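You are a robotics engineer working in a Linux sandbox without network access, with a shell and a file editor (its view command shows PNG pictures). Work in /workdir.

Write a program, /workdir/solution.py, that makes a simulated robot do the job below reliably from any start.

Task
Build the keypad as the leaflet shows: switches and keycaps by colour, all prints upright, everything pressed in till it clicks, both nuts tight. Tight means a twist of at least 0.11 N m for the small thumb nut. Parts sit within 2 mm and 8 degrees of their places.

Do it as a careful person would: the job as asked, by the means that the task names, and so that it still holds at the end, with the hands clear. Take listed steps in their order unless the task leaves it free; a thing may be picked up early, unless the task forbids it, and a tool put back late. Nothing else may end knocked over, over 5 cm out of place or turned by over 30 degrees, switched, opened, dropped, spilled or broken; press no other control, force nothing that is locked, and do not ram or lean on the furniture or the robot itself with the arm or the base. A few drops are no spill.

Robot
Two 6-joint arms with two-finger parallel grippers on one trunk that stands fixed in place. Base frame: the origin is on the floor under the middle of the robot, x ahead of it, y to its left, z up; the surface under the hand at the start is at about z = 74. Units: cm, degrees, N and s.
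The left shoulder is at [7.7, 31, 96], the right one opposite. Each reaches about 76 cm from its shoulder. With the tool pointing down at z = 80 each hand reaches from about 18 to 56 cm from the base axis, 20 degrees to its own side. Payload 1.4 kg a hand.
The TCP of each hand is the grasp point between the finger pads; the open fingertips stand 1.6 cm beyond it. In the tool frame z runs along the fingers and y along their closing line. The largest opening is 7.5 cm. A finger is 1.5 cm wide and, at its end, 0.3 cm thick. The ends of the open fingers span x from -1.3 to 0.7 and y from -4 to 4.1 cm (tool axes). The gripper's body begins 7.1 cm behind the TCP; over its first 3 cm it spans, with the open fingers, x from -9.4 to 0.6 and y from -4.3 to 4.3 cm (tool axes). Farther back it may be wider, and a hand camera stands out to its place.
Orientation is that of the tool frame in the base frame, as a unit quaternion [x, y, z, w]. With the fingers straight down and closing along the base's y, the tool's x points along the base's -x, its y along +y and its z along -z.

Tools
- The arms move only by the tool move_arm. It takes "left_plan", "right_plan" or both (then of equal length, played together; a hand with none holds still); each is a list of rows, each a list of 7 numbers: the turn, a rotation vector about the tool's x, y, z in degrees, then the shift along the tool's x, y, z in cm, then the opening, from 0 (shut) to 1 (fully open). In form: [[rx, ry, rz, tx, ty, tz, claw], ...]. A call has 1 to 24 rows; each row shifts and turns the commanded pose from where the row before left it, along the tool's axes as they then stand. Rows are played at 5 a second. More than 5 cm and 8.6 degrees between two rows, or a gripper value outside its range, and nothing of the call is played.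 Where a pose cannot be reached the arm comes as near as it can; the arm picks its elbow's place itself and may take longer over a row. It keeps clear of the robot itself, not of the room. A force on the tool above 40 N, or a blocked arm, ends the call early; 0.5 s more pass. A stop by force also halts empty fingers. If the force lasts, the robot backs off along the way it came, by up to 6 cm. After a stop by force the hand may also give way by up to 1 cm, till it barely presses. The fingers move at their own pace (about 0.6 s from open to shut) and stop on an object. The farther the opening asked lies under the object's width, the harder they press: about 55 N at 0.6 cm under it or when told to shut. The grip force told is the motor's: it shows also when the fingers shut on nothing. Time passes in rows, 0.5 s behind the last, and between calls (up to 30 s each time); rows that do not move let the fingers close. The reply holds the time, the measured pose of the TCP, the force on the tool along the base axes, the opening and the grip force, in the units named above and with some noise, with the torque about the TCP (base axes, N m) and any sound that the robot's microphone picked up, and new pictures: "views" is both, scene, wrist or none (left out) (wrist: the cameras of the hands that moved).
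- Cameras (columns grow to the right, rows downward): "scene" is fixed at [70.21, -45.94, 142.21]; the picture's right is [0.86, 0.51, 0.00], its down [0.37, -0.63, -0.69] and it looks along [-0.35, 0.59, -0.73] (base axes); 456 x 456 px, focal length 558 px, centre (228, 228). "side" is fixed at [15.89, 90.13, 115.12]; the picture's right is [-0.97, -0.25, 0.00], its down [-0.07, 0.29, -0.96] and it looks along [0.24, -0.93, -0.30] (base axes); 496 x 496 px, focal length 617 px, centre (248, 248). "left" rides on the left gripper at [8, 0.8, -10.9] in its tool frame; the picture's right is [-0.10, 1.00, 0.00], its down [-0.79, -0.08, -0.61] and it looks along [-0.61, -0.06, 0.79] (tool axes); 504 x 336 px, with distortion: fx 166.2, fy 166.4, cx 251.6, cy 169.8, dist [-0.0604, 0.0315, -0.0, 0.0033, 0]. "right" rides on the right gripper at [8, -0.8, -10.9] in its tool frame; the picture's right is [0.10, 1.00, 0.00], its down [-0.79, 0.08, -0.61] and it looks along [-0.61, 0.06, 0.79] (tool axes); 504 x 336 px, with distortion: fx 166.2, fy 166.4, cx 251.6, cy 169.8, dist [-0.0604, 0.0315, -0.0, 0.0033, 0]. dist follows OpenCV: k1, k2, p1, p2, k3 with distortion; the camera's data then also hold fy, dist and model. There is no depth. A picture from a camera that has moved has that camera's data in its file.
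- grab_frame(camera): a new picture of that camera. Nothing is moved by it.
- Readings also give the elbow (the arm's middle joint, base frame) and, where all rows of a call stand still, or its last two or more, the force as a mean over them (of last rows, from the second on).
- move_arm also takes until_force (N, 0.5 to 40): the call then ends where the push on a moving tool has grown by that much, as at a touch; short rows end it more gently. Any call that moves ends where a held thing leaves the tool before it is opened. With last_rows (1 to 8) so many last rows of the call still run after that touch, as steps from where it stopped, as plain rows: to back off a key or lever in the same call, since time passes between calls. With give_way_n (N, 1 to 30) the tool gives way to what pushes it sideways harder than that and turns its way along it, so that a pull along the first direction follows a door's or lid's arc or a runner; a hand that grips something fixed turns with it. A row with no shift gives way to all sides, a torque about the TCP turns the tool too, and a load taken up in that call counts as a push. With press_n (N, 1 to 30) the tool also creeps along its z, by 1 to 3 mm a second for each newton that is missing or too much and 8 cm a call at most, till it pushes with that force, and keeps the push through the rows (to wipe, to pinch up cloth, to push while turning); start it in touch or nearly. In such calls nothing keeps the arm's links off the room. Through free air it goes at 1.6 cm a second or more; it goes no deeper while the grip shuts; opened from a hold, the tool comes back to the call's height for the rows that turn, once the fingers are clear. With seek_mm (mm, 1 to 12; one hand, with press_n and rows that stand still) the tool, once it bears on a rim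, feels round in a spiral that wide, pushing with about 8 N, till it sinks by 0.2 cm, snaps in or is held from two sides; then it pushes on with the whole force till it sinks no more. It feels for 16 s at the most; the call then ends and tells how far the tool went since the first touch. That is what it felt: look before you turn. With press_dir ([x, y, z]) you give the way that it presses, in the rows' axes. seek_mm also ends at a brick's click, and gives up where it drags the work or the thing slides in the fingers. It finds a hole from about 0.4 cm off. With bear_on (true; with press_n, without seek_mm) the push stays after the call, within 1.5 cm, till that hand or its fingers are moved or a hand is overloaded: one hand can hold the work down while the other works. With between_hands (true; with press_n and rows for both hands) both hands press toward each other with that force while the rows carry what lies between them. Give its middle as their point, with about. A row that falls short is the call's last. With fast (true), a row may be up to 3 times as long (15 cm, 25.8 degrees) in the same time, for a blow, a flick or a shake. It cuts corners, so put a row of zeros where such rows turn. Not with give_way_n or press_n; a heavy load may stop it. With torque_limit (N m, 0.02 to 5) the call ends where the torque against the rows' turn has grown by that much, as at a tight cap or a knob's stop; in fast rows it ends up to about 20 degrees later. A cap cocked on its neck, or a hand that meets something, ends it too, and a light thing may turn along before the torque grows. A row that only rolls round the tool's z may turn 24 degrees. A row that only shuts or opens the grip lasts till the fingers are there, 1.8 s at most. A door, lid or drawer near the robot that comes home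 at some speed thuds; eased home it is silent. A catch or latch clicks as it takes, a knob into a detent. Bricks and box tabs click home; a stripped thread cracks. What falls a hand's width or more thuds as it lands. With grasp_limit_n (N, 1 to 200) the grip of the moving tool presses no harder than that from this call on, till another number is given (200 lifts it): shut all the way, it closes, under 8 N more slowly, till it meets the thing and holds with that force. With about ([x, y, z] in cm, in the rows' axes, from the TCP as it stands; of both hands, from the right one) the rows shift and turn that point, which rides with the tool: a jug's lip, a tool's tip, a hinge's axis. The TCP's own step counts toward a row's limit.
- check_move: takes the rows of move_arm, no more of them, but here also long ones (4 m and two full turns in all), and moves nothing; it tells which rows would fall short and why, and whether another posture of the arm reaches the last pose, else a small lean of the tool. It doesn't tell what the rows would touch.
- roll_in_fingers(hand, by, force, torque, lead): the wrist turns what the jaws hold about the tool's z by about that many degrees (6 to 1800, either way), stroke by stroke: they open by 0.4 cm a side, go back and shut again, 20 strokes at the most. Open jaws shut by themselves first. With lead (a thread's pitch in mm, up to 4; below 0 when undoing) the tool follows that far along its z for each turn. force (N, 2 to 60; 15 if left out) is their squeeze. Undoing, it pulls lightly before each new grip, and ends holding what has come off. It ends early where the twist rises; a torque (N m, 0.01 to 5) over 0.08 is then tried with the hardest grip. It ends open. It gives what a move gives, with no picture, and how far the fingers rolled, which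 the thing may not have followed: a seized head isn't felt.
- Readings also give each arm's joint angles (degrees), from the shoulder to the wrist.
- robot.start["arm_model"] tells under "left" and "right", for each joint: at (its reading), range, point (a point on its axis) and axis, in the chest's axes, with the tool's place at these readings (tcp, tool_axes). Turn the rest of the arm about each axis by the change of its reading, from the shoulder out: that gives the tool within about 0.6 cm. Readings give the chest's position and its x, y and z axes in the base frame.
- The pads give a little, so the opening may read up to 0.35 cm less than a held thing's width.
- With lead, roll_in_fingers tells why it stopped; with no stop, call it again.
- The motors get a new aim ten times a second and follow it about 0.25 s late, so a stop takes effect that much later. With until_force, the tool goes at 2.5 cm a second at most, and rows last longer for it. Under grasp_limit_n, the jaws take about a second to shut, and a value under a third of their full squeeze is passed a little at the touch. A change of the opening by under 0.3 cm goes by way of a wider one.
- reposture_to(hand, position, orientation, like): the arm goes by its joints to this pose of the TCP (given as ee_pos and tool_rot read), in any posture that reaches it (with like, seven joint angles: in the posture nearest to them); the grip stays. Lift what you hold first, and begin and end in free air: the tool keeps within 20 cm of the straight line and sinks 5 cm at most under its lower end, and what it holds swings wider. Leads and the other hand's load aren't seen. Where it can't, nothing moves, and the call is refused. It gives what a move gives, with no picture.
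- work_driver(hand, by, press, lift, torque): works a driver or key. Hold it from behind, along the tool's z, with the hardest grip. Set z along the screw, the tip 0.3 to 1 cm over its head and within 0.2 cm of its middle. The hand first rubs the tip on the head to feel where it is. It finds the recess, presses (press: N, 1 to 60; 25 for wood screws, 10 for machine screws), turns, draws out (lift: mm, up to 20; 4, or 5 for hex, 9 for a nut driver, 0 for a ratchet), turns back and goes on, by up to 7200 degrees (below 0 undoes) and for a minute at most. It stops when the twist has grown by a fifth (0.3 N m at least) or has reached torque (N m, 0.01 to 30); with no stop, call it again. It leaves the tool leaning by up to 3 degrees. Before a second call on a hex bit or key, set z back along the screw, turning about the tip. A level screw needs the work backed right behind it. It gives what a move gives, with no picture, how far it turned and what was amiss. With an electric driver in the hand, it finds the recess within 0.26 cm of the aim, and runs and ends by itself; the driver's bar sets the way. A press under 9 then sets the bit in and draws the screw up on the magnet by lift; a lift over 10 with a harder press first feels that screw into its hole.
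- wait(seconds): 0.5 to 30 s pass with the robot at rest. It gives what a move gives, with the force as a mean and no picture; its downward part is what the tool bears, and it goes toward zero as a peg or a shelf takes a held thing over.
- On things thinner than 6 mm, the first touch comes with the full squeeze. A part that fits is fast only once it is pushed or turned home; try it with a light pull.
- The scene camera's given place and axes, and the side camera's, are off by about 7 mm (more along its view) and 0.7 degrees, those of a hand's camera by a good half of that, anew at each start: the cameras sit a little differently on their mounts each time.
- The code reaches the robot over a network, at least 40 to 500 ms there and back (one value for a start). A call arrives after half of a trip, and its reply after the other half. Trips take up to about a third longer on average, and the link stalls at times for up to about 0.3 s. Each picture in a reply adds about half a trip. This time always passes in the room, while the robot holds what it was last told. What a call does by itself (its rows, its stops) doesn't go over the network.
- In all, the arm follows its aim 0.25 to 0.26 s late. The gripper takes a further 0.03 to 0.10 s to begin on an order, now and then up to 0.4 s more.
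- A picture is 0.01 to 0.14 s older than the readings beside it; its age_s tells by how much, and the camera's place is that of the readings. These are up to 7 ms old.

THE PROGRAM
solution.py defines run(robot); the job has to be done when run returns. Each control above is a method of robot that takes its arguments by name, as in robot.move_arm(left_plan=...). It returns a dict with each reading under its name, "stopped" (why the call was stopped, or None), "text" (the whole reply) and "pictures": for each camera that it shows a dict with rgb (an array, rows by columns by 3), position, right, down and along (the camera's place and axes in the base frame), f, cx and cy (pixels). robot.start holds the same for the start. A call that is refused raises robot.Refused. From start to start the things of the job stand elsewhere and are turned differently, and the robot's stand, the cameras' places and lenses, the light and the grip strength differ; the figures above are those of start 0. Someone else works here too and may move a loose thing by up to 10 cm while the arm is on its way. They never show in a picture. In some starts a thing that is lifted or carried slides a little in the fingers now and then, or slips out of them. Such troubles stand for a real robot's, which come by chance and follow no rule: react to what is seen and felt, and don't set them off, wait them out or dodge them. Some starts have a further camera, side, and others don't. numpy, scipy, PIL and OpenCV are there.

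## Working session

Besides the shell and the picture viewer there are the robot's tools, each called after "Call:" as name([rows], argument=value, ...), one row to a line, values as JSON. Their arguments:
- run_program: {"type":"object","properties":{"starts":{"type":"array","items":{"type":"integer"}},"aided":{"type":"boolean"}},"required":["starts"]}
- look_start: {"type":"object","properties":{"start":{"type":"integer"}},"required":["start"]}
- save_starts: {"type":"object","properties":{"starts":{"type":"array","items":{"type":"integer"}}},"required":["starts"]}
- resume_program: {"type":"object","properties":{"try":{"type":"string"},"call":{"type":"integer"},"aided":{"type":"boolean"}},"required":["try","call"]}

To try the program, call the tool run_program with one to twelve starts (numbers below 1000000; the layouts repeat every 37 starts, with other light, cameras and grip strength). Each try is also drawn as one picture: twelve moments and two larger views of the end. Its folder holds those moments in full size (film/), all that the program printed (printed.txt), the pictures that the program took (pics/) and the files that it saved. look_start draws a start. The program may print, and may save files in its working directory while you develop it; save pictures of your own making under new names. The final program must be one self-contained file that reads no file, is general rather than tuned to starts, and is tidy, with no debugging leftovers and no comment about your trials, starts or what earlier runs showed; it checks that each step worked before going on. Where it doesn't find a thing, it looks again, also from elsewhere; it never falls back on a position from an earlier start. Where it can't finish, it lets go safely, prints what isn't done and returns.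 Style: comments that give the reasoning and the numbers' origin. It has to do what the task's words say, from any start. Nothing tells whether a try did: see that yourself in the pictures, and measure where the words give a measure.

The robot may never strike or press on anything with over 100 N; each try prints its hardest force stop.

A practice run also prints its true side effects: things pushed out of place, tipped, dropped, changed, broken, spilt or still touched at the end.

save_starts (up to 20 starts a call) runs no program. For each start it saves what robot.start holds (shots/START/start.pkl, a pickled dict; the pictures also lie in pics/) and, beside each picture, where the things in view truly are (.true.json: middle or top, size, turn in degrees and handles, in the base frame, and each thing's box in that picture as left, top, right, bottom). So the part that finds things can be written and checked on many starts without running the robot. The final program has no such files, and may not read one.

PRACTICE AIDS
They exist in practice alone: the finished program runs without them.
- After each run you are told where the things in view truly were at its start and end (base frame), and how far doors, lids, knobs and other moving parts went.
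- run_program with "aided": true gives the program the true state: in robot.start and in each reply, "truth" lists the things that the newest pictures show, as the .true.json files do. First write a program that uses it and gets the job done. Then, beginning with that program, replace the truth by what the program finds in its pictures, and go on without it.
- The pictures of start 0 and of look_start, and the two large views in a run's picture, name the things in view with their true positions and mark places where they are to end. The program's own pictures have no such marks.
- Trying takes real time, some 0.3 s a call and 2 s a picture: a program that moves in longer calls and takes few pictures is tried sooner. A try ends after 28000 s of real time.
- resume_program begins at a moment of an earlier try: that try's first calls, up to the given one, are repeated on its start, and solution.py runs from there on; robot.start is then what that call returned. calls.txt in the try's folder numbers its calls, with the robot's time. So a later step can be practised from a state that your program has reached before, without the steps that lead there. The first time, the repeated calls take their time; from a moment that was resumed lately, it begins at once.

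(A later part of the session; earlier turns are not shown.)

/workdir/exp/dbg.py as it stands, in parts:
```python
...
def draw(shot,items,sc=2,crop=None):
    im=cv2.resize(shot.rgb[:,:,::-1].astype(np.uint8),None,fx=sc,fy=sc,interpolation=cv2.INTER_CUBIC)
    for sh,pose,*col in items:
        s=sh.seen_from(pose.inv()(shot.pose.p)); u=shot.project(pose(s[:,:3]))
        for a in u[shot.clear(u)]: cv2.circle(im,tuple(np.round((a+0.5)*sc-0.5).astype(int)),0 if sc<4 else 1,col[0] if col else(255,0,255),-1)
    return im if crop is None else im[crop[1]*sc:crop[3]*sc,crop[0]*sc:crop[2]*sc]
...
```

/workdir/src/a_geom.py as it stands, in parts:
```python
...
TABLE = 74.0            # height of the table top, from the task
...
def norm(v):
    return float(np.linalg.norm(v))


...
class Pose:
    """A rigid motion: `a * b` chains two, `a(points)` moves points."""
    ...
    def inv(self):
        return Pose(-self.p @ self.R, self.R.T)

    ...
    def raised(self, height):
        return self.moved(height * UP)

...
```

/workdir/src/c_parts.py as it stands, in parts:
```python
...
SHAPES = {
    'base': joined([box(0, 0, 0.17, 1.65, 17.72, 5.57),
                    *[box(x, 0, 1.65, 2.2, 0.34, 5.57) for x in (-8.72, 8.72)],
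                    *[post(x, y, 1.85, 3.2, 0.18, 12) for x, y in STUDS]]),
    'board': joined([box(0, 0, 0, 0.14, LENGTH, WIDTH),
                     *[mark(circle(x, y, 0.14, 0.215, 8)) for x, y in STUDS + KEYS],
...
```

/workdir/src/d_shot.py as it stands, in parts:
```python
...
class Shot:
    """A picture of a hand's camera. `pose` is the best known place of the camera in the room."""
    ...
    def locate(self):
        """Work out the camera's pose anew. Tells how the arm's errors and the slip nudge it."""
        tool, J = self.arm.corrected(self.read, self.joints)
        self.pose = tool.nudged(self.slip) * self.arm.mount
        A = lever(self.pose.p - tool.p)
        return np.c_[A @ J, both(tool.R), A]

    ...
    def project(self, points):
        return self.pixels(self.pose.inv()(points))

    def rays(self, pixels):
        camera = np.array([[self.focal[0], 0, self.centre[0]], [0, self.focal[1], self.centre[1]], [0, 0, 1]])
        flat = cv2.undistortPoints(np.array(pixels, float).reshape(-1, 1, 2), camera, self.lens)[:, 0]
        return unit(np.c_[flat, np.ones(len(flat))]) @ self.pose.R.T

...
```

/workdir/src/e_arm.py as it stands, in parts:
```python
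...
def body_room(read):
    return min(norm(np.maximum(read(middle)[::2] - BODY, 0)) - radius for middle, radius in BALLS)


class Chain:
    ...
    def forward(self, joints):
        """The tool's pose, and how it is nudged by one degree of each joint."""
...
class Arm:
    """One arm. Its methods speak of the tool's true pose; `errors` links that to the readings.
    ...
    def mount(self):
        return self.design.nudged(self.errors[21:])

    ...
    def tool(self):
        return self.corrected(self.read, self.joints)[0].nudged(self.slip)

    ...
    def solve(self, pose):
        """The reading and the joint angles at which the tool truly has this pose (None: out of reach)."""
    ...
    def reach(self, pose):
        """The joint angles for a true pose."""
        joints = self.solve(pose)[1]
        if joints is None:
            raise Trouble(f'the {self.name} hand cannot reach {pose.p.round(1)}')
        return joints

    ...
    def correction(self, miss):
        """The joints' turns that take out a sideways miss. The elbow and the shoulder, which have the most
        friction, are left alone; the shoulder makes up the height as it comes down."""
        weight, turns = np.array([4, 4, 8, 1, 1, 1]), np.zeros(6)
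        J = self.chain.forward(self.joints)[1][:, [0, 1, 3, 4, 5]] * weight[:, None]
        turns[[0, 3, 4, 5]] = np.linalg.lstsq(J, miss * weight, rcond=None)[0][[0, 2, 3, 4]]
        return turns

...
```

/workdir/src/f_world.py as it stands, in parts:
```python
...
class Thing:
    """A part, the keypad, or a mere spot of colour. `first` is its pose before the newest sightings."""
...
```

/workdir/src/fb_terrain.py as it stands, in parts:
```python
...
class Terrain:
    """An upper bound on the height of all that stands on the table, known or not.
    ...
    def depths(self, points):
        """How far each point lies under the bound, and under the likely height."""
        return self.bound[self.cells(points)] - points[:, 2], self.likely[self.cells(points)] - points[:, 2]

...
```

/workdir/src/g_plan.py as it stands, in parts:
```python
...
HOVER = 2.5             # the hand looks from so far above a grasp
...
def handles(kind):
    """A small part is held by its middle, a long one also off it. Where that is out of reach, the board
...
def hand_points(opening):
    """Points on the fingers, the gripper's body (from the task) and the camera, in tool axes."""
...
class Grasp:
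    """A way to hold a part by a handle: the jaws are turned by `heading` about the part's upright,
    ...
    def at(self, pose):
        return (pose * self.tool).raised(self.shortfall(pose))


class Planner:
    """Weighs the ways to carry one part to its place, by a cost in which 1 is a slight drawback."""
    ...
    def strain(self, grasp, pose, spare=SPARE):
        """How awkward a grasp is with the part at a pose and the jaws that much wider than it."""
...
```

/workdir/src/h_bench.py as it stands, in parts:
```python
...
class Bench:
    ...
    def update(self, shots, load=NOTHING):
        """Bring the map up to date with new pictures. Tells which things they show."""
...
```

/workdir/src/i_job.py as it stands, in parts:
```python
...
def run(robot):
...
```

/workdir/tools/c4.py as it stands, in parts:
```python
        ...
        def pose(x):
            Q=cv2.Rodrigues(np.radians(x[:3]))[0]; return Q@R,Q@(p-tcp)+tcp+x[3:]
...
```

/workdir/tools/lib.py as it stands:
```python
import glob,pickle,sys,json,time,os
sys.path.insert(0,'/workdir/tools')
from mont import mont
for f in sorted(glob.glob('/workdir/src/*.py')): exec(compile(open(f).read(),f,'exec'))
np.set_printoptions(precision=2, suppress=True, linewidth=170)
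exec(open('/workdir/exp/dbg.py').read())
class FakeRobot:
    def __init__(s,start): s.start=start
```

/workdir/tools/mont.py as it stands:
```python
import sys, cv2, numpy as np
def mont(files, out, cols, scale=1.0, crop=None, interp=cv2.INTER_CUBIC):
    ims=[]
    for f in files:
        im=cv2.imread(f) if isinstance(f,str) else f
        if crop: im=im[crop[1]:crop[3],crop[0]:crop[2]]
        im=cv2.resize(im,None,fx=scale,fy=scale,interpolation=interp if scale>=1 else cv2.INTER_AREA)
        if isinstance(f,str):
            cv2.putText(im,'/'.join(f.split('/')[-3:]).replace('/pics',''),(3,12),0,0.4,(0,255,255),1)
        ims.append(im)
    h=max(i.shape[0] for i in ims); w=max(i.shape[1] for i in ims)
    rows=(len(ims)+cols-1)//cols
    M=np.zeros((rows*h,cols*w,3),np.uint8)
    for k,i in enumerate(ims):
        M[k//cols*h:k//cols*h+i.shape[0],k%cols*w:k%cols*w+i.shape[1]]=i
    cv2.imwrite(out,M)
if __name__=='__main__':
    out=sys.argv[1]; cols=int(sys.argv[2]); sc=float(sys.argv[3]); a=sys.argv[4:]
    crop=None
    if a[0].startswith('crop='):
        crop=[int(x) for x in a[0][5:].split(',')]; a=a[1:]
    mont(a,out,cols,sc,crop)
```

View /workdir/runs/024_start24/film.png

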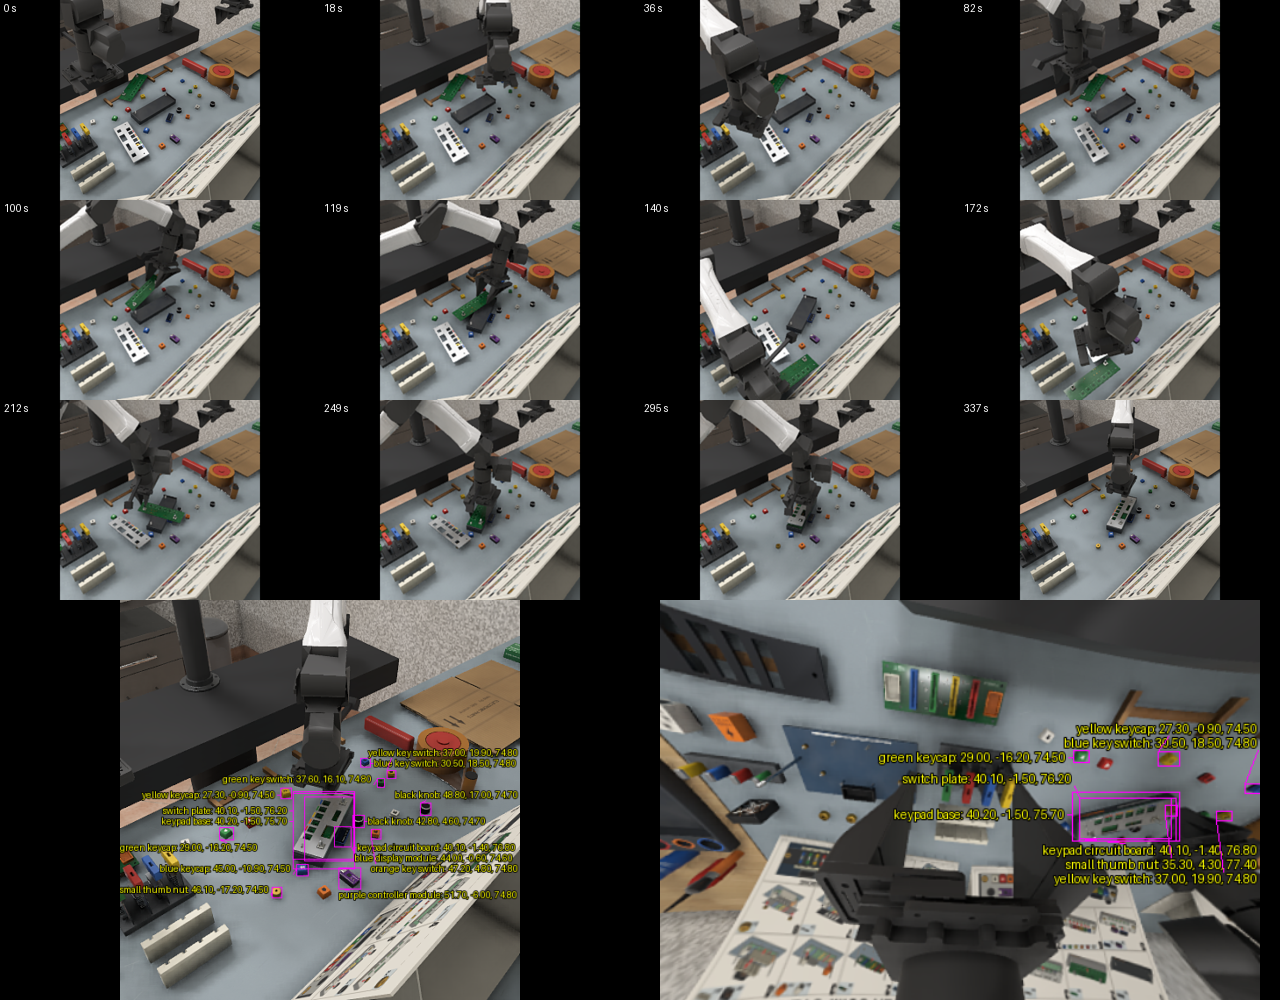

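```bash
cd /workdir; sed -n 44,58p runs/024_start24/calls.txt | cut -c1-220; ls runs/024_start24 runs/024_start24/film
```

```text
44 93.0 s move_arm
45 93.9 s move_arm
46 94.7 s move_arm
47 99.7 s move_arm
48 100.4 s move_arm
49 103.0 s move_arm
50 103.8 s move_arm
51 104.8 s move_arm
52 105.8 s move_arm
53 107.3 s move_arm
54 108.3 s move_arm
55 109.3 s move_arm
56 110.9 s move_arm
57 112.5 s move_arm
58 114.2 s move_arm
runs/024_start24:
calls.txt
dev.pkl
film
film.png
log.txt
pics
printed.txt
solution.py

runs/024_start24/film:
00_0s.png
01_18s.png
02_36s.png
03_82s.png
04_100s.png
05_119s.png
06_140s.png
07_172s.png
08_212s.png
09_249s.png
10_295s.png
11_337s.png
```

```bash
cd /workdir/tools; cat > replay.py <<'E'
from lib import *
import types
def load(run):
    D=pickle.load(open(f'/workdir/runs/{run}/dev.pkl','rb')); s=int(run.split('start')[1])
    st=pickle.load(open(f'/workdir/shots/{s%37}/start.pkl','rb')); st.update(D['model'])
    return D,{n:Arm(FakeRobot(st),n) for n in('left','right')}
def restore(S,arms):
    a=arms[S['arm']]; a.errors=S['errors'].copy(); a.table_colour=S['table']; a.read=Pose(*S['read']); a.joints=S['joints']; a.opening=S['opening']; a.slip=S['slip']; a.aim=a.read
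    pic=dict(rgb=cv2.imdecode(S['png'],1),f=S['focal'][0],fy=S['focal'][1],cx=S['centre'][0],cy=S['centre'][1],dist=S['lens'])
    sh=Shot(pic,a); sh.slip=S['slip']; sh.locate(); return a,sh
def things_of(S):
    out=[]
    for k,c,p,R,v,_ in S['things']:
        t=Thing(k,Pose(p,R),c); t.votes=v; out.append(t)
    return out
E
cat > u1.py <<'E'
from replay import *
D,arms=load('024_start24')
S=[s for s in D['shots'] if s['n']==48][0]; a,sh=restore(S,arms)
print('joints',a.joints,'range',a.chain.low,a.chain.high)
for t in D['taps'][:3]: print(t[2],t[4][3:],np.degrees(t[4][:3]))
t=D['taps'][0]; goal=Pose(t[2],t[3]); c=a.reach(goal); print('command',c,'room',body_room(a.solve(goal)[0]))
a.joints=c; J=a.chain.forward(c)[1]; print(J*[[57],[57],[57],[1],[1],[1]])
for m in np.eye(6)[3:]: print(m,a.correction(m),J@a.correction(m))
E
OMP_NUM_THREADS=1 python u1.py
```

```text
joints [ 63.33  55.9   63.21  69.83  95.43 -23.48] range [-148.  -88.    2.  -88.    2. -118.] [173. 118. 175.  88. 178. 118.]
[35.47  0.73 78.89] [ 3.07  0.06 -0.41] [ 0.64 -6.82  2.13]
[35.47  0.73 78.89] [ 0.77  0.06 -0.01] [ 0.71 -1.9   0.9 ]
[35.47  0.73 78.89] [ 0.48  0.14 -0.03] [ 0.81 -1.29  0.3 ]
command [ 55.73  65.92  49.7   70.73  97.31 -32.62] room 11.032907914622974
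[[ 0.   -0.82 -0.82 -0.82 -0.56  0.04]
 [ 0.    0.56  0.56  0.56 -0.82 -0.16]
 [ 0.99  0.   -0.   -0.    0.11 -0.98]
 [-0.6  -0.17 -0.28 -0.23  0.24 -0.08]
 [ 0.5  -0.25 -0.41 -0.33 -0.15  0.  ]
 [ 0.   -0.74 -0.32  0.11  0.08 -0.  ]]
[0. 0. 0. 1. 0. 0.] [-0.94  0.    0.   -1.3   0.12 -1.02] [ 0.02 -0.01  0.    0.96 -0.06 -0.13]
[0. 0. 0. 0. 1. 0.] [ 0.66  0.    0.   -1.72 -0.05  0.54] [ 0.03 -0.02  0.   -0.06  0.91 -0.19]
[0. 0. 0. 0. 0. 1.] [ 0.    0.    0.    0.93  0.   -0.01] [-0.01  0.01  0.   -0.21 -0.31  0.1 ]
```

```bash
cd /workdir/tools; cat > show.py <<'E'
"""python show.py RUN n n n ... : shots with the map drawn in -> /tmp/show.png"""
from replay import *
D,arms=load(sys.argv[1]); ims=[]
if len(sys.argv)==2: print([(s['n'],s['arm'][0],s['hold'] and s['hold'][0]) for s in D['shots']]); sys.exit()
crop=eval(os.environ.get('CROP','(92,0,412,240)')); sc=int(os.environ.get('SC',2))
for n in map(int,sys.argv[2:]):
    S=min(D['shots'],key=lambda s:abs(s['n']-n)); a,sh=restore(S,arms)
    items=[(t.shape,t.pose,(0,255,255)) for t in things_of(S)] if os.environ.get('MAP','1')=='1' else []
    if S['hold'] and os.environ.get('HOLD','1')=='1': items.append((SHAPES[S['hold'][0]],sh.pose*a.mount.inv()*Pose(*S['hold'][2:])))
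    im=np.ascontiguousarray(draw(sh,items,sc,crop)); cv2.putText(im,str(S['n']),(5,20),0,0.7,(0,0,255),2); ims.append(im)
k=int(os.environ.get('COLS',2)); ims+=[ims[0]*0]*(-len(ims)%k)
cv2.imwrite('/tmp/show.png',np.vstack([np.hstack(ims[i:i+k]) for i in range(0,len(ims),k)]))
E
OMP_NUM_THREADS=1 python show.py 024_start24 46 48 70 131
```

```text
(no output)
```

View /tmp/show.png

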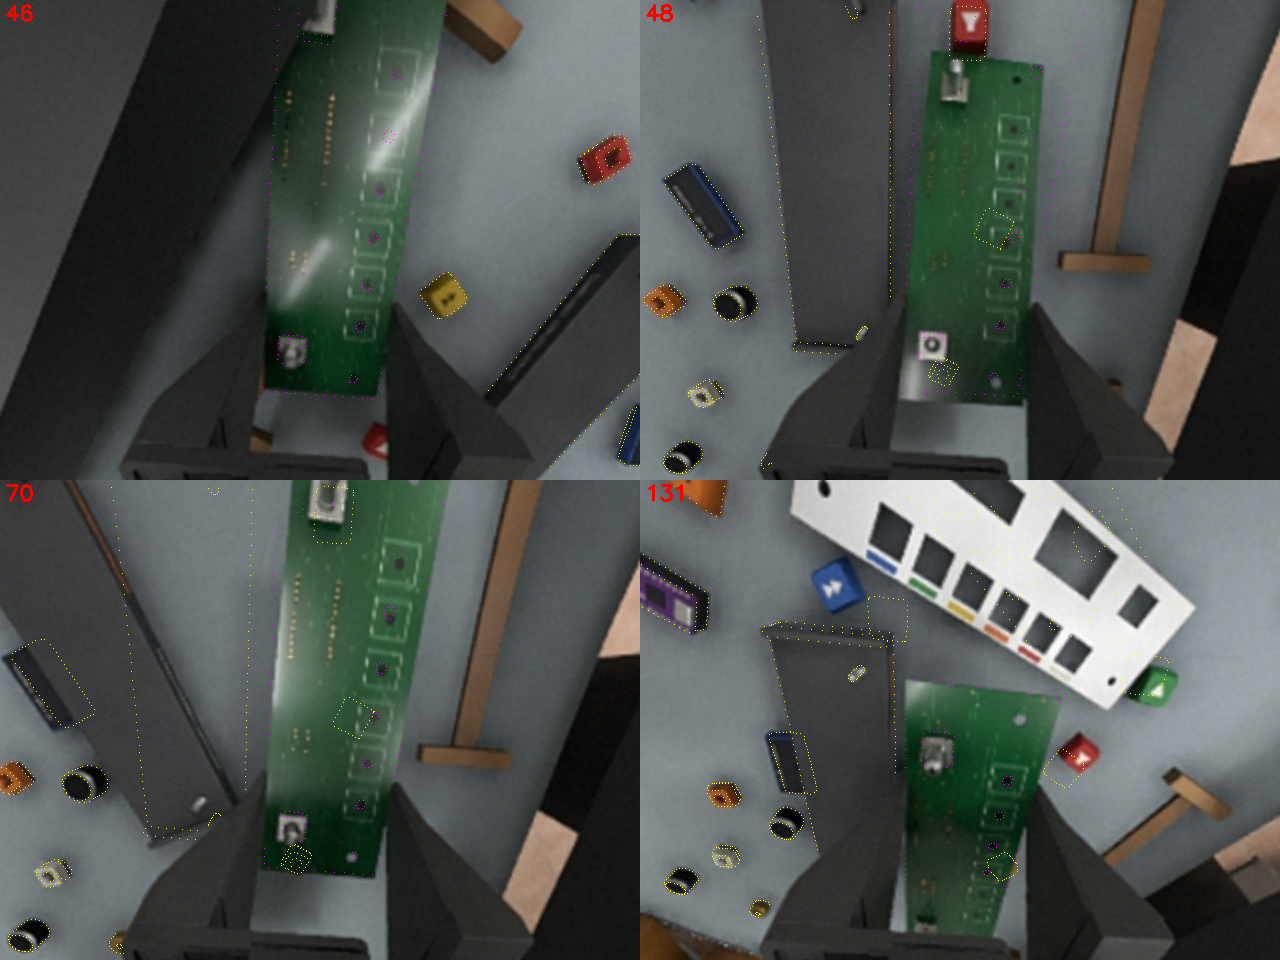

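```bash
cd /workdir/tools; export OMP_NUM_THREADS=1; CROP="(0,0,504,336)" SC=1 python show.py 024_start22 16 40 43 46; cd ..; grep -h "in hand" runs/024_*/log.txt | awk '{ if ($3=="WIDE") print $4"/"$5"W"; else print $3"/"$4}' | tr '\n' ' '; echo; grep -v lowered runs/024_start34/log.txt | sed -n '/PART nut/,$p' | cut -c1-150 | head -60
```

```text
0.82/0.81 0.88/0.57 0.88/0.61 0.94/0.94 0.85/0.85 0.63/0.74 0.84/0.44 0.84/0.78 0.69/0.69 0.82/0.82 0.83/0.85 0.97/0.97 0.95/0.95 0.80/0.79 0.85/0.22 0.63/0.31 0.92/0.92 0.85/0.85 0.83/0.82 0.90/0.90 0.84/0.83 0.89/0.53 0.58/0.60 0.93/0.34 0.83/0.84 0.88/0.88 0.86/0.86 0.88/0.88 0.90/0.90 0.96/0.96 0.85/0.86 0.83/0.83 0.61/0.53 0.56/0.53 0.82/0.57 0.87/0.87 0.92/0.93 0.98/0.98 0.93/0.93 0.74/0.78 0.74/0.68 0.74/0.74 0.32/0.35 0.74/0.73 0.87/0.53 0.93/0.93 0.94/0.93 0.60/0.42 0.79/0.42 0.68/0.72 0.82/0.82 0.89/0.89 0.96/0.97 0.93/0.93 0.89/1.00 0.75/0.75 0.81/0.80 0.91/0.91 0.83/0.84 0.87/0.87 0.86/0.86 0.68/1.00W 0.90/0.53 1.00/0.60 0.85/0.80 1.00/0.70 0.80/0.76 0.95/0.70 0.80/0.80 0.95/0.55 0.90/0.43 0.47/0.37 0.79/0.50 0.59/0.63 0.86/0.87 0.91/0.90 0.86/0.86 0.69/0.69 0.79/0.90 0.53/0.61 0.81/0.81 0.85/0.85 0.99/0.99 0.85/0.72 1.00/0.80 0.76/0.78 0.72/0.72 0.78/0.79 0.92/0.92 0.71/0.70 0.70/1.00 0.80/0.74 
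PART nut [52.85 -22.80 74.00 yaw -0.0 tilt 0.0] votes [0.] [n 106 t 212 real 275 cpu 30]
  plan nut cost 0.67 right 0 8 (0, 0, 0) direct
  identify nut -> nut 0.93 votes [0.]
  grip 1.47  off [-0.04  0.08  0.04] F [-0.6 -0.5  0.2]
  in hand WIDE 0.68 1.00 13 [ 0.63  0.47 -0.07] [-0.36  0.02  0.42]
  pad [44.33 -0.16 74.06 yaw 106.6 tilt 0.3] (0.9, 131) slip [0.09 0.08 0.05] [ 0.05 -0.02 -0.  ] [n 119 t 234 real 303 cpu 32]
  in hand  0.90 0.53 18 [ 0.02 -0.11 -0.01] [-0.03 -0.    0.01]
   ref aim [0.34 0.1 ] at [ 0.2  -0.04 -0.44] F 4.00 
   tap aim [0. 0.] at [-0.02 -0.09 -0.47] F 1.10 
   tap aim [0.   0.03] at [-0.01 -0.01 -0.45] F 0.60 
   tap aim [0.03 0.03] at [ 0.04  0.11 -0.48] F 2.30 
   tap aim [0.   0.03] at [-0.03 -0.05 -0.46] F 1.70 
   tap aim [0.03 0.03] at [ 0.07  0.06 -0.44] F 2.30 
   tap aim [-0.05  0.03] at [-0.05  0.01 -0.42] F 1.20 
   tap aim [ 0.08 -0.02] at [ 0.01  0.03 -0.47] F 1.00 
   tap aim [ 0.08 -0.05] at [ 0.02  0.01 -0.46] F 1.00 
   tap aim [ 0.08 -0.05] at [ 0.12  0.02 -0.49] F 2.30 
   tap aim [-0.1   0.05] at [-0.02  0.16 -0.47] F 4.80 
   tap aim [-0.1   0.03] at [-0.19  0.05 -0.42] F 1.90 
   tap aim [ 0.05 -0.08] at [ 0.05 -0.02 -0.41] F 0.60 
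  pad [44.28 -0.16 74.06 yaw 106.3 tilt 0.3] (0.91, 289) slip [-0.05  0.1   0.01] [ 0.01 -0.07  0.  ] [n 140 t 272 real 366 cpu 32]
  in hand  1.00 0.60 19 [ 0.26  0.04 -0.08] [-0.02  0.02  0.01]
  pad [44.34 -0.16 74.06 yaw 106.4 tilt 0.3] (0.93, 129) slip [0.08 0.15 0.05] [-0.02  0.12 -0.  ] [n 142 t 277 real 373 cpu 32]
  in hand  0.85 0.80 17 [ 0.04 -0.07 -0.02] [-0.   -0.02  0.01]
   ref aim [0.34 0.1 ] at [ 0.3   0.02 -0.58] F -0.50 
   tap aim [-0.1   0.03] at [-0.23 -0.08 -0.55] F -0.20 
   tap aim [-0.1   0.03] at [-0.12 -0.07 -0.59] F 1.30 
   tap aim [-0.08  0.08] at [-0.24  0.07 -0.59] F 0.30 
   tap aim [-0.08  0.08] at [-0.14  0.05 -0.47] F 1.40 
   tap aim [ 0.08 -0.1 ] at [ 0.05 -0.17 -0.62] F -0.80 
   tap aim [ 0.08 -0.08] at [ 0.14 -0.11 -0.67] F 0.50 
   tap aim [-0.05  0.08] at [-0.03  0.02 -0.58] F 0.20 
   tap aim [-0.08  0.1 ] at [-0.04  0.08 -0.58] F 0.50 
   tap aim [ 0.03 -0.1 ] at [ 0.1   0.01 -0.37] F -0.20 
   tap aim [-0.02 -0.12] at [-0.03  0.13 -0.44] F 2.30 
   tap aim [-0.02 -0.12] at [-0.19 -0.2  -0.72] F 1.20 
   tap aim [-0.02 -0.12] at [ 0.   -0.03 -0.49] F 2.60 
  pad [44.27 -0.17 74.06 yaw 106.4 tilt 0.3] (0.94, 297) slip [-0.01  0.07 -0.12] [ 0.03 -0.07  0.01] [n 163 t 315 real 422 cpu 33]
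  in hand  1.00 0.70 20 [-0.02  0.03  0.01] [-0.01 -0.01  0.01]
  pad [44.34 -0.17 74.06 yaw 106.4 tilt 0.3] (0.9, 128) slip [0.13 0.05 0.12] [-0.02  0.12  0.01] [n 165 t 319 real 428 cpu 33]
  in hand  0.80 0.76 16 [-0.   -0.11 -0.01] [ 0.01 -0.02  0.  ]
   ref aim [0.34 0.1 ] at [ 0.15 -0.11 -0.66] F 2.30 
   tap aim [-0.02 -0.12] at [-0.23 -0.36 -0.67] F -0.20 
   tap aim [-0.02 -0.12] at [-0.28 -0.36 -0.64] F 0.40 
   tap aim [-0.02 -0.12] at [ 0.04 -0.15 -0.4 ] F -0.10 
   tap aim [-0.08 -0.1 ] at [-0.1  -0.14 -0.43] F -0.30 
   tap aim [0.13 0.13] at [ 0.03  0.05 -0.7 ] F -0.50 
   tap aim [0.13 0.13] at [ 0.06  0.06 -0.68] F 0.10 
   tap aim [-0.1  -0.02] at [-0.05 -0.02 -0.56] F -0.40 
   tap aim [0.13 0.13] at [ 0.08  0.13 -0.58] F 0.10 
   tap aim [ 0.05 -0.1 ] at [ 0.06  0.   -0.63] F 0.60 
   tap aim [ 0.   -0.12] at [-0.   -0.12 -0.53] F -0.10 
   tap aim [-0.12  0.1 ] at [ 0.01  0.04 -0.57] F 0.00 
   tap aim [-0.12  0.1 ] at [ 0.01 -0.03 -0.67] F -0.30 
  pad [44.25 -0.18 74.06 yaw 106.4 tilt 0.3] (0.95, 289) slip [-0.1  -0.09 -0.04] [ 0.03 -0.07 -0.02] [n 186 t 357 real 478 cpu 33]
  in hand  0.95 0.70 19 [-0.09 -0.02  0.03] [-0.   -0.01  0.01]
  pad [44.33 -0.17 74.06 yaw 106.3 tilt 0.3] (0.91, 127) slip [0.02 0.06 0.1 ] [-0.04  0.12 -0.  ] [n 188 t 362 real 485 cpu 33]
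  in hand  0.80 0.80 16 [ 0.09 -0.05 -0.03] [ 0.   -0.01  0.01]
   ref aim [0.34 0.1 ] at [ 0.2  -0.1  -0.75] F 1.60 
   tap aim [-0.12  0.1 ] at [-0.27 -0.03 -0.54] F 0.80 
```

View /tmp/show.png

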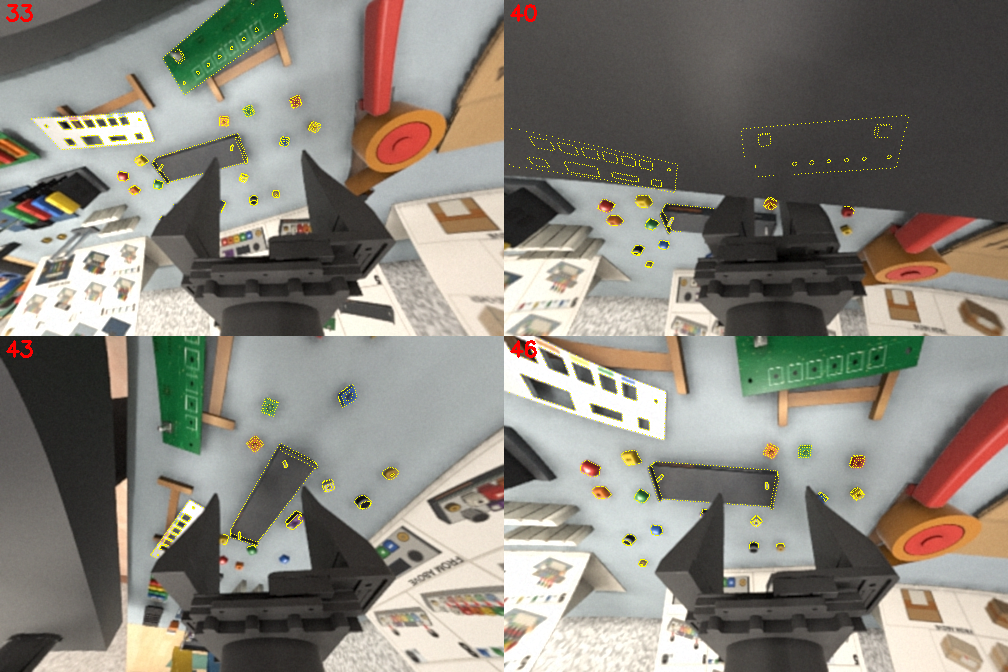

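```bash
cd /workdir; cat > tools/taps.py <<'E'
"""one line per series of taps, in level tool axes (x toward the camera)"""
import sys,glob,pickle,numpy as np
np.set_printoptions(precision=2,suppress=True,linewidth=170,floatmode='fixed')
def series(run):
  for d in sorted(glob.glob(f'/workdir/runs/{run}_start*')):
    try: T=pickle.load(open(d+'/dev.pkl','rb'))['taps']
    except Exception as e: continue
    G=[]
    for t in T:
        if isinstance(t,str): G[-1]['ok']=True; continue
        if not G or G[-1]['ok'] or t[6] or t[0]!=G[-1]['t'][-1][0] or np.linalg.norm(t[2]-G[-1]['t'][-1][2])>1e-6 and not G[-1]['t'][-1][6]: G.append(dict(t=[],ok=False))
        G[-1]['t'].append(t)
    for g in G:
        name,arm,p,R,_,PR=g['t'][0][:6]
        y=R[:,1].copy(); y[2]=0; y/=np.linalg.norm(y); x=np.cross(y,[0,0,-1.]); A=np.c_[x,y,[0,0,1]]
        W=np.array([t[4][3:]+t[2]-p for t in g['t']])
        yield dict(start=d.split('start')[1],name=name,kind=name.split()[-1],arm=arm,ok=g['ok'],L=W@A,P=W@PR,rot=np.degrees([t[4][:3]@A for t in g['t']]),lean=np.degrees(np.arcsin(R[:,2]@x)),head=np.degrees(np.arctan2(*(x@PR)[1::-1])),shift=(g['t'][-1][2]-p)@A)
if __name__=='__main__':
  least=int(sys.argv[2]) if len(sys.argv)>2 else 0
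  for s in sorted(series(sys.argv[1]),key=lambda s:s['kind']):
    L=s['L']; m=L[:-1] if s['ok'] and len(L)>1 else L
    if len(L)>least: print(f"{s['start']:>3} {s['name'][:11]:11s} {s['arm'][0]} lean {s['lean']:3.0f} cam {s['head']:4.0f} n {len(L):2d} dz0 {L[0,2]:.2f} dz {np.median(m[:,2]):.2f}",('in %s pad %s'%(L[-1,:2],s['P'][-1,:2])) if s['ok'] else 'FAIL',s['rot'][-1].round(1))
E
python tools/taps.py 024; grep -v lowered runs/024_start16/log.txt | cut -c1-150 | sed -n '7,24p'
```

```text
 11 board       l lean  -0 cam -178 n  2 dz0 -0.04 dz -0.04 in [ 0.20 -0.06] pad [-0.19 -0.06] [-0.30  0.40 -0.20]
 12 board       r lean  -1 cam    0 n 13 dz0 -0.57 dz -0.69 FAIL [ 0.10  0.50 -0.00]
 12 board       r lean  -1 cam    0 n  2 dz0 -0.05 dz -0.05 in [0.04 0.05] pad [ 0.04 -0.05] [0.60 0.20 0.20]
 13 board       l lean  -8 cam -180 n  4 dz0 -0.05 dz -0.05 in [ 0.18 -0.05] pad [-0.17 -0.05] [-0.00 -0.00 -0.10]
 16 board       l lean  -0 cam -180 n 13 dz0 -0.10 dz -0.10 FAIL [-0.40 -0.70  0.10]
 16 board       l lean  -1 cam -180 n 13 dz0 -0.14 dz -0.11 FAIL [-0.60 -0.60 -0.10]
 16 board       l lean  -2 cam -180 n  4 dz0 -0.07 dz -0.16 in [ 0.01 -0.12] pad [-0.01 -0.12] [-0.50 -0.10  0.10]
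  2 board       l lean  -0 cam -180 n  5 dz0 -0.06 dz -0.05 in [ 0.19 -0.11] pad [-0.19 -0.12] [-0.00  0.20 -0.10]
 24 board       r lean  15 cam   -0 n 13 dz0 -0.41 dz -0.06 FAIL [-0.10 -0.30 -0.10]
 24 board       r lean  -1 cam    0 n  6 dz0 0.02 dz 0.02 in [0.02 0.08] pad [ 0.03 -0.08] [ 0.10 -0.10  0.00]
  3 board       r lean  14 cam  179 n  2 dz0 -0.09 dz -0.09 in [-0.06  0.01] pad [0.06 0.01] [-0.10  0.00 -0.10]
 34 board       l lean -17 cam    0 n  2 dz0 -0.12 dz -0.12 in [0.13 0.07] pad [ 0.13 -0.07] [0.40 0.40 0.00]
  4 board       l lean -10 cam -179 n  4 dz0 -0.06 dz -0.03 in [0.19 0.00] pad [-0.19  0.00] [-0.20 -0.10  0.20]
  5 board       l lean  -8 cam -180 n  3 dz0 -0.18 dz -0.17 in [ 0.24 -0.01] pad [-0.24 -0.01] [-0.30 -0.20  0.10]
  6 board       r lean  -0 cam   -0 n  2 dz0 -0.02 dz -0.02 in [0.05 0.11] pad [ 0.05 -0.11] [0.10 0.00 0.10]
 11 nut         l lean   0 cam -180 n  2 dz0 -0.09 dz -0.09 in [-0.01  0.05] pad [0.01 0.05] [-0.40  0.00  0.10]
 12 nut         r lean -24 cam   -0 n  6 dz0 -0.17 dz -0.19 in [-0.15 -0.12] pad [-0.15  0.12] [ 0.30  0.20 -0.00]
 13 nut         l lean   0 cam  180 n  2 dz0 -0.06 dz -0.06 in [0.15 0.03] pad [-0.15  0.03] [-0.20  0.30 -0.10]
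 16 nut         l lean   0 cam -180 n  3 dz0 -0.20 dz -0.19 in [-0.06 -0.01] pad [ 0.06 -0.01] [-0.40 -0.20 -0.20]
  2 nut         r lean -16 cam  -60 n  4 dz0 -0.07 dz -0.07 in [ 0.06 -0.03] pad [ 0.05 -0.04] [-0.10 -0.20  0.10]
 24 nut         l lean   0 cam  180 n  2 dz0 -0.11 dz -0.11 in [-0.06 -0.03] pad [ 0.06 -0.03] [-0.20  0.20  0.00]
  3 nut         l lean   0 cam -180 n  6 dz0 -0.03 dz -0.03 in [0.06 0.09] pad [-0.06  0.09] [-0.10 -0.10 -0.00]
 34 nut         r lean  -8 cam -180 n 13 dz0 -0.44 dz -0.46 FAIL [-0.90  0.10 -0.00]
 34 nut         r lean  -8 cam  180 n 13 dz0 -0.58 dz -0.58 FAIL [-1.00  0.00 -0.00]
 34 nut         r lean  -8 cam  180 n 13 dz0 -0.66 dz -0.63 FAIL [-1.00  0.20 -0.10]
 34 nut         r lean  -8 cam  180 n 13 dz0 -0.75 dz -0.52 FAIL [-1.00  0.30  0.00]
 34 nut         r lean  -8 cam  180 n 13 dz0 -0.64 dz -0.64 FAIL [-0.70  0.10 -0.00]
 34 nut         r lean   0 cam  180 n  5 dz0 -0.12 dz -0.13 in [-0.15  0.06] pad [0.15 0.06] [-0.90  0.10  0.10]
  4 nut         l lean  -0 cam  180 n  4 dz0 -0.07 dz -0.10 in [-0.03 -0.00] pad [0.03 0.00] [-0.40 -0.10 -0.10]
  5 nut         l lean   8 cam  -30 n  2 dz0 -0.17 dz -0.17 in [ 0.05 -0.01] pad [ 0.05 -0.01] [ 0.40 -0.00 -0.00]
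  6 nut         r lean  -8 cam   30 n  2 dz0 -0.10 dz -0.10 in [-0.12  0.03] pad [-0.08 -0.09] [ 0.40 -0.10 -0.10]
 11 plate       l lean  -8 cam -180 n  2 dz0 0.03 dz 0.03 in [ 0.07 -0.04] pad [-0.07 -0.04] [ 0.40 -0.40 -0.20]
 12 plate       l lean -16 cam    0 n  2 dz0 0.05 dz 0.05 in [0.11 0.13] pad [ 0.11 -0.13] [ 0.10 -0.20 -0.20]
 13 plate       l lean   8 cam -180 n  2 dz0 0.00 dz 0.00 in [-0.03 -0.11] pad [ 0.04 -0.11] [-0.00 -0.10 -0.10]
 16 plate       l lean -16 cam -179 n 13 dz0 -0.63 dz -0.64 FAIL [-0.40 -0.20  0.00]
 16 plate       l lean -16 cam -179 n  4 dz0 -0.00 dz -0.01 in [ 0.14 -0.00] pad [-0.14 -0.01] [ 0.20 -0.20  0.20]
  2 plate       l lean   8 cam -180 n  6 dz0 0.09 dz 0.10 in [ 0.06 -0.04] pad [-0.06 -0.04] [-0.10 -0.10 -0.30]
 24 plate       r lean  -8 cam   -1 n  8 dz0 0.02 dz -0.03 in [ 0.07 -0.02] pad [0.08 0.02] [ 0.80  0.00 -0.20]
  3 plate       r lean  16 cam   -0 n  2 dz0 -0.01 dz -0.01 in [0.06 0.03] pad [ 0.06 -0.03] [0.20 0.10 0.20]
 34 plate       r lean   8 cam    0 n  2 dz0 0.65 dz 0.65 in [ 0.06 -0.02] pad [0.06 0.02] [ 0.80 -0.10  0.40]
  4 plate       l lean   0 cam -180 n  2 dz0 0.01 dz 0.01 in [ 0.10 -0.04] pad [-0.10 -0.04] [-0.30  0.20  0.10]
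  5 plate       l lean  -0 cam    0 n  2 dz0 -0.15 dz -0.15 in [0.01 0.05] pad [ 0.01 -0.05] [0.30 0.20 0.10]
  6 plate       r lean -24 cam    0 n 10 dz0 0.17 dz 0.19 in [0.16 0.06] pad [ 0.16 -0.06] [ 0.50 -0.10 -0.10]
PART board [22.27 26.33 75.24 yaw -89.4 tilt 0.7] votes [0.] [n 33 t 63 real 100 cpu 12]
  plan board cost 10.93 left 30 -16 (-6.0, 1.5, 0) ('via', '[36.89 13.23 75.71 yaw 5.1 tilt 0.2]', 'left', 0, 0, -4)
  grip 0.59  off [-0.09  0.15 -0.08] F [0.  0.1 2.5]
  in hand  0.93 0.34 87 [ 1.22 -0.45 -1.09] [-0.07  0.02 -0.08]
  set down [37.38 13.45 75.98 yaw 5.1 tilt 1.3] [n 49 t 102 real 147 cpu 19]
PART board [37.38 13.45 75.71 yaw 5.1 tilt 0.0] votes [0.] [n 52 t 106 real 151 cpu 19]
  plan board cost 4.64 left 0 0 (4, 0, 0) direct
  grip 5.46  off [-0.01 -0.03  0.1 ] F [-1.1  0.5  0.7]
  in hand  0.83 0.84 134 [-0.15  0.15  0.08] [-0.02  0.02 -0.01]
  pad [37.10 13.12 74.05 yaw -86.3 tilt 0.1] (0.55, 62) slip [ 0.43  0.05 -0.11] [-0.03  0.09 -0.17] [n 71 t 132 real 180 cpu 22]
  in hand  0.88 0.88 141 [0.01 0.07 0.06] [-0.    0.    0.01]
   ref aim [-0.35 -0.02] at [-0.39  0.03 -0.1 ] F 4.10 
   tap aim [0. 0.] at [-0.15  0.01 -0.09] F 3.70 
   tap aim [0.03 0.  ] at [-0.1   0.32 -0.14] F 3.00 
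   tap aim [0.03 0.  ] at [-0.01  0.3  -0.12] F 4.30 
   tap aim [0.03 0.  ] at [-0.04  0.15 -0.16] F 3.90 
   tap aim [ 0.03 -0.02] at [ 0.08  0.23 -0.18] F 3.20 
   tap aim [ 0.03 -0.02] at [ 0.05  0.13 -0.16] F 1.60 
```

```bash
cd /workdir/tools; cat >> replay.py <<'E'
def bench_of(D,arms,S=None):
    S=S or D['shots'][-1]
    for s in D['shots']:
        if s['n']<=S['n']: arms[s['arm']].errors=s['errors'].copy()
    te=Terrain(); te.bound=D['bound']; te.edge=15
    inward=te.STEP*ndimage.distance_transform_edt(te.bound>TABLE+1.5); te.likely=np.minimum(te.bound,TABLE+2+1.6*inward)
    T=things_of(S); pad=[t for t in T if t.kind=='base'][0]
    return types.SimpleNamespace(arms=list(arms.values()),terrain=te,pad=pad,world=types.SimpleNamespace(things=T),allows=lambda *a:True)
E
cat > u2.py <<'E'
from replay import *
D,arms=load('024_start22')
for n,px in((40,[(100,193),(250,200),(400,210)]),(43,[(73,60),(85,170),(103,300),(108,100)])):
    S=[s for s in D['shots'] if s['n']==n][0]; a,sh=restore(S,arms); r=sh.rays(px); print(n,sh.pose.p,'slope dx/dz',r[:,0]/r[:,2])
b=bench_of(D,arms); th=[t for t in b.world.things if t.kind=='board'][0]; P=Planner(b,th); a=arms['left']
print(b.terrain.bound[5:40:2,135:200:2].round(0).astype(int)-74)
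for h in handles('board')[3:4]:
  for heading in range(180,360,30):
    for lean in (-16,-8,0,8):
        g=Grasp(a,h,heading,lean); tool=g.at(th.pose); read,j=a.solve(tool.raised(HOVER))
        if j is not None:
            pts=tool(hand_points(2)); bd,lk=b.terrain.depths(pts[pts[:,2]>TABLE+.05])
            print(heading,lean,'%.1f'%P.strain(g,th.pose),j.round(0),'room %.1f'%body_room(read.raised(-HOVER)),'lk %.1f'%lk.max(),'cam',tool(a.mount.p))
E
OMP_NUM_THREADS=1 python u2.py
```

```text
40 [10.76 16.38 90.32] slope dx/dz [-1.34 -1.2  -1.12]
43 [26.54 26.78 96.43] slope dx/dz [0.78 0.83 0.89 0.64]Traceback (most recent call last):
  File "/workdir/tools/u2.py", line 5, in <module>
    b=bench_of(D,arms); th=[t for t in b.world.things if t.kind=='board'][0]; P=Planner(b,th); a=arms['left']
                           ~~~~~~~~~~~~~~~~~~~~~~~~~~~~~~~~~~~~~~~~~~~~~~^^^
IndexError: list index out of range
```

```bash
cd /workdir/tools; sed -i 's/b=bench_of(D,arms);/b=bench_of(D,arms,[s for s in D["shots"] if s["n"]==33][-1]);/' u2.py; OMP_NUM_THREADS=1 python u2.py | tail -n +3
```

```text
[[0 0 0 0 0 0 0 0 0 0 0 0 0 0 0 0 0 0 0 0 0 0 0 0 0 0 0 0 0 0 0 0 0]
 [0 0 0 0 0 0 0 0 0 0 0 0 0 0 0 0 0 0 0 0 0 0 0 0 0 0 0 0 0 0 0 0 0]
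 [0 0 0 0 0 0 0 0 0 0 0 0 0 0 0 0 0 0 0 0 0 0 0 0 0 0 0 0 0 0 0 0 0]
 [0 0 0 0 0 0 0 0 0 0 0 0 0 0 0 0 0 0 0 0 0 0 0 0 0 0 0 0 0 0 0 0 0]
 [0 0 0 0 0 0 0 0 0 0 0 0 0 0 0 0 1 1 1 2 2 2 2 2 2 2 2 2 2 2 1 1 0]
 [0 0 0 0 0 0 0 0 0 0 0 0 1 1 1 2 2 2 2 2 2 2 2 2 2 2 2 2 2 2 2 1 1]
 [0 0 0 0 0 0 0 0 1 1 1 2 2 2 2 2 2 2 2 2 2 2 2 2 2 2 2 2 2 2 2 0 0]
 [0 2 1 0 0 0 0 0 0 2 2 3 2 2 2 2 2 2 2 2 2 2 2 2 2 2 2 2 2 2 2 0 0]
 [0 2 2 0 0 0 0 0 0 2 2 2 2 2 2 2 2 2 2 2 2 2 2 2 2 2 2 2 2 2 1 0 0]
 [2 2 2 0 0 0 0 0 0 2 2 2 2 2 2 2 2 2 2 2 2 2 2 2 2 2 3 4 3 2 1 0 0]
 [3 3 2 0 0 0 0 0 0 0 2 2 2 2 2 2 2 2 2 2 2 2 2 3 4 6 4 4 4 3 1 1 0]
 [3 4 4 0 0 0 0 0 0 0 2 2 2 2 2 2 2 2 3 4 4 6 4 6 6 6 6 6 3 2 2 1 0]
 [0 2 2 0 0 0 0 0 0 0 0 2 2 2 2 4 6 6 9 9 9 6 6 7 6 4 0 0 0 3 2 1 0]
 [0 2 2 0 0 0 0 0 0 0 0 0 0 0 0 4 6 4 3 2 1 0 0 0 0 0 0 0 0 3 2 0 0]
 [0 0 0 0 0 0 0 0 0 0 0 0 0 0 0 3 6 0 0 0 0 0 0 0 0 0 0 0 0 0 0 0 0]
 [0 0 0 0 0 0 0 0 0 0 0 0 0 0 0 2 3 0 0 0 0 0 0 0 0 0 0 0 0 0 0 0 0]
 [0 0 0 0 0 0 0 0 0 0 0 0 0 0 0 0 2 0 0 0 0 0 0 0 0 0 0 0 0 0 0 0 0]
 [0 0 0 0 0 0 0 0 0 0 0 0 0 0 0 0 0 0 0 0 0 0 0 0 0 0 0 0 0 0 0 0 0]]
180 -16 inf [ 65.  20. 137.  35. 109.  -6.] room -5.0 lk 0.7 cam [14.18 21.58 88.98]
180 -8 inf [ 65.  12. 145.  26. 108.  -9.] room -5.4 lk 0.7 cam [13.97 23.52 88.18]
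180 0 inf [ 64.   4. 152.  19. 107. -12.] room -5.7 lk 0.7 cam [13.87 25.36 87.12]
180 8 inf [ 63.  -5. 160.  12. 104. -16.] room -6.1 lk 0.7 cam [13.84 27.05 85.99]
210 -16 inf [ 54.  17. 137.  35. 103.  12.] room -2.1 lk 1.1 cam [12.13 20.59 88.26]
210 -8 inf [ 56.   9. 145.  27. 105.  11.] room -2.9 lk 1.2 cam [11.09 22.07 87.15]
210 0 inf [ 57.   2. 152.  19. 106.  11.] room -3.7 lk 1.3 cam [10.22 23.47 85.82]
210 8 inf [ 59.  -6. 160.  12. 108.  10.] room -4.6 lk 1.2 cam [ 9.48 24.76 84.42]
240 -16 inf [ 44.  11. 141.  31.  97.  29.] room -0.4 lk 1.0 cam [10.86 18.65 87.7 ]
240 -8 inf [ 47.   4. 148.  25. 101.  32.] room -1.4 lk 1.1 cam [ 9.33 19.28 86.37]
240 0 inf [ 51.  -2. 154.  19. 105.  34.] room -2.5 lk 1.2 cam [ 8.01 19.89 84.83]
240 8 inf [ 56.  -8. 160.  13. 111.  37.] room -3.7 lk 1.2 cam [ 6.86 20.46 83.25]
270 -16 16.2 [ 33.   3. 149.  26.  90.  48.] room -0.2 lk 0.9 cam [10.69 16.29 87.45]
270 -8 inf [ 39.  -3. 154.  22.  97.  53.] room -1.3 lk 1.0 cam [ 9.16 15.92 86.04]
270 0 inf [ 46.  -7. 158.  19. 104.  59.] room -2.4 lk 1.2 cam [ 7.83 15.6  84.42]
270 8 inf [ 54.  -9. 161.  17. 113.  66.] room -3.8 lk 1.2 cam [ 6.67 15.32 82.77]
300 -16 inf [ 25.  -7. 160.  18.  85.  68.] room -1.7 lk 1.0 cam [11.69 14.12 87.59]
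300 -8 inf [ 34. -11. 162.  18.  94.  77.] room -2.6 lk 1.1 cam [10.63 12.87 86.26]
300 0 inf [ 43. -13. 163.  19. 104.  86.] room -3.5 lk 1.1 cam [ 9.73 11.73 84.71]
300 8 inf [ 54. -11. 162.  22. 113.  97.] room -4.4 lk 1.1 cam [ 8.98 10.7  83.12]
330 -16 inf [ 21. -20. 172.  11.  83.  94.] room -4.3 lk 1.2 cam [13.58 12.74 88.07]
330 -8 inf [ 34. -22. 171.  16.  94. 106.] room -4.9 lk 1.2 cam [13.34 10.97 86.95]
```

```bash
cd /workdir/tools; export OMP_NUM_THREADS=1; cat > u3.py <<'E'
from replay import *
ims=[]
for run in ('024_start34','024_start6','024_start12'):
  D,arms=load(run)
  for S in [s for s in D['shots'] if s['hold'] and s['hold'][0]=='nut'][:2]:
    a,sh=restore(S,arms); sh.pose=a.mount; P=Pose(*S['hold'][2:]); c=sh.project(P([0,0,.5])).astype(int)
    print(run,S['n'],P.p,S['opening'])
    ims.append(draw(sh,[(SHAPES['nut'],P)],9,(c[0]-22,c[1]-22,c[0]+22,c[1]+22)))
cv2.imwrite('/tmp/show.png',np.vstack([np.hstack(ims[0::2]),np.hstack(ims[1::2])]))
E
python u3.py
```

```text
024_start34 117 [0.15 0.   1.97] 1.47
024_start34 119 [-0.21  0.02  2.39] 1.47
024_start6 117 [0.3  0.   1.94] 1.4
024_start6 119 [0.14 0.01 1.95] 1.4
024_start12 153 [ 0.41 -0.    2.  ] 1.48
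024_start12 155 [0.36 0.01 2.01] 1.48
```

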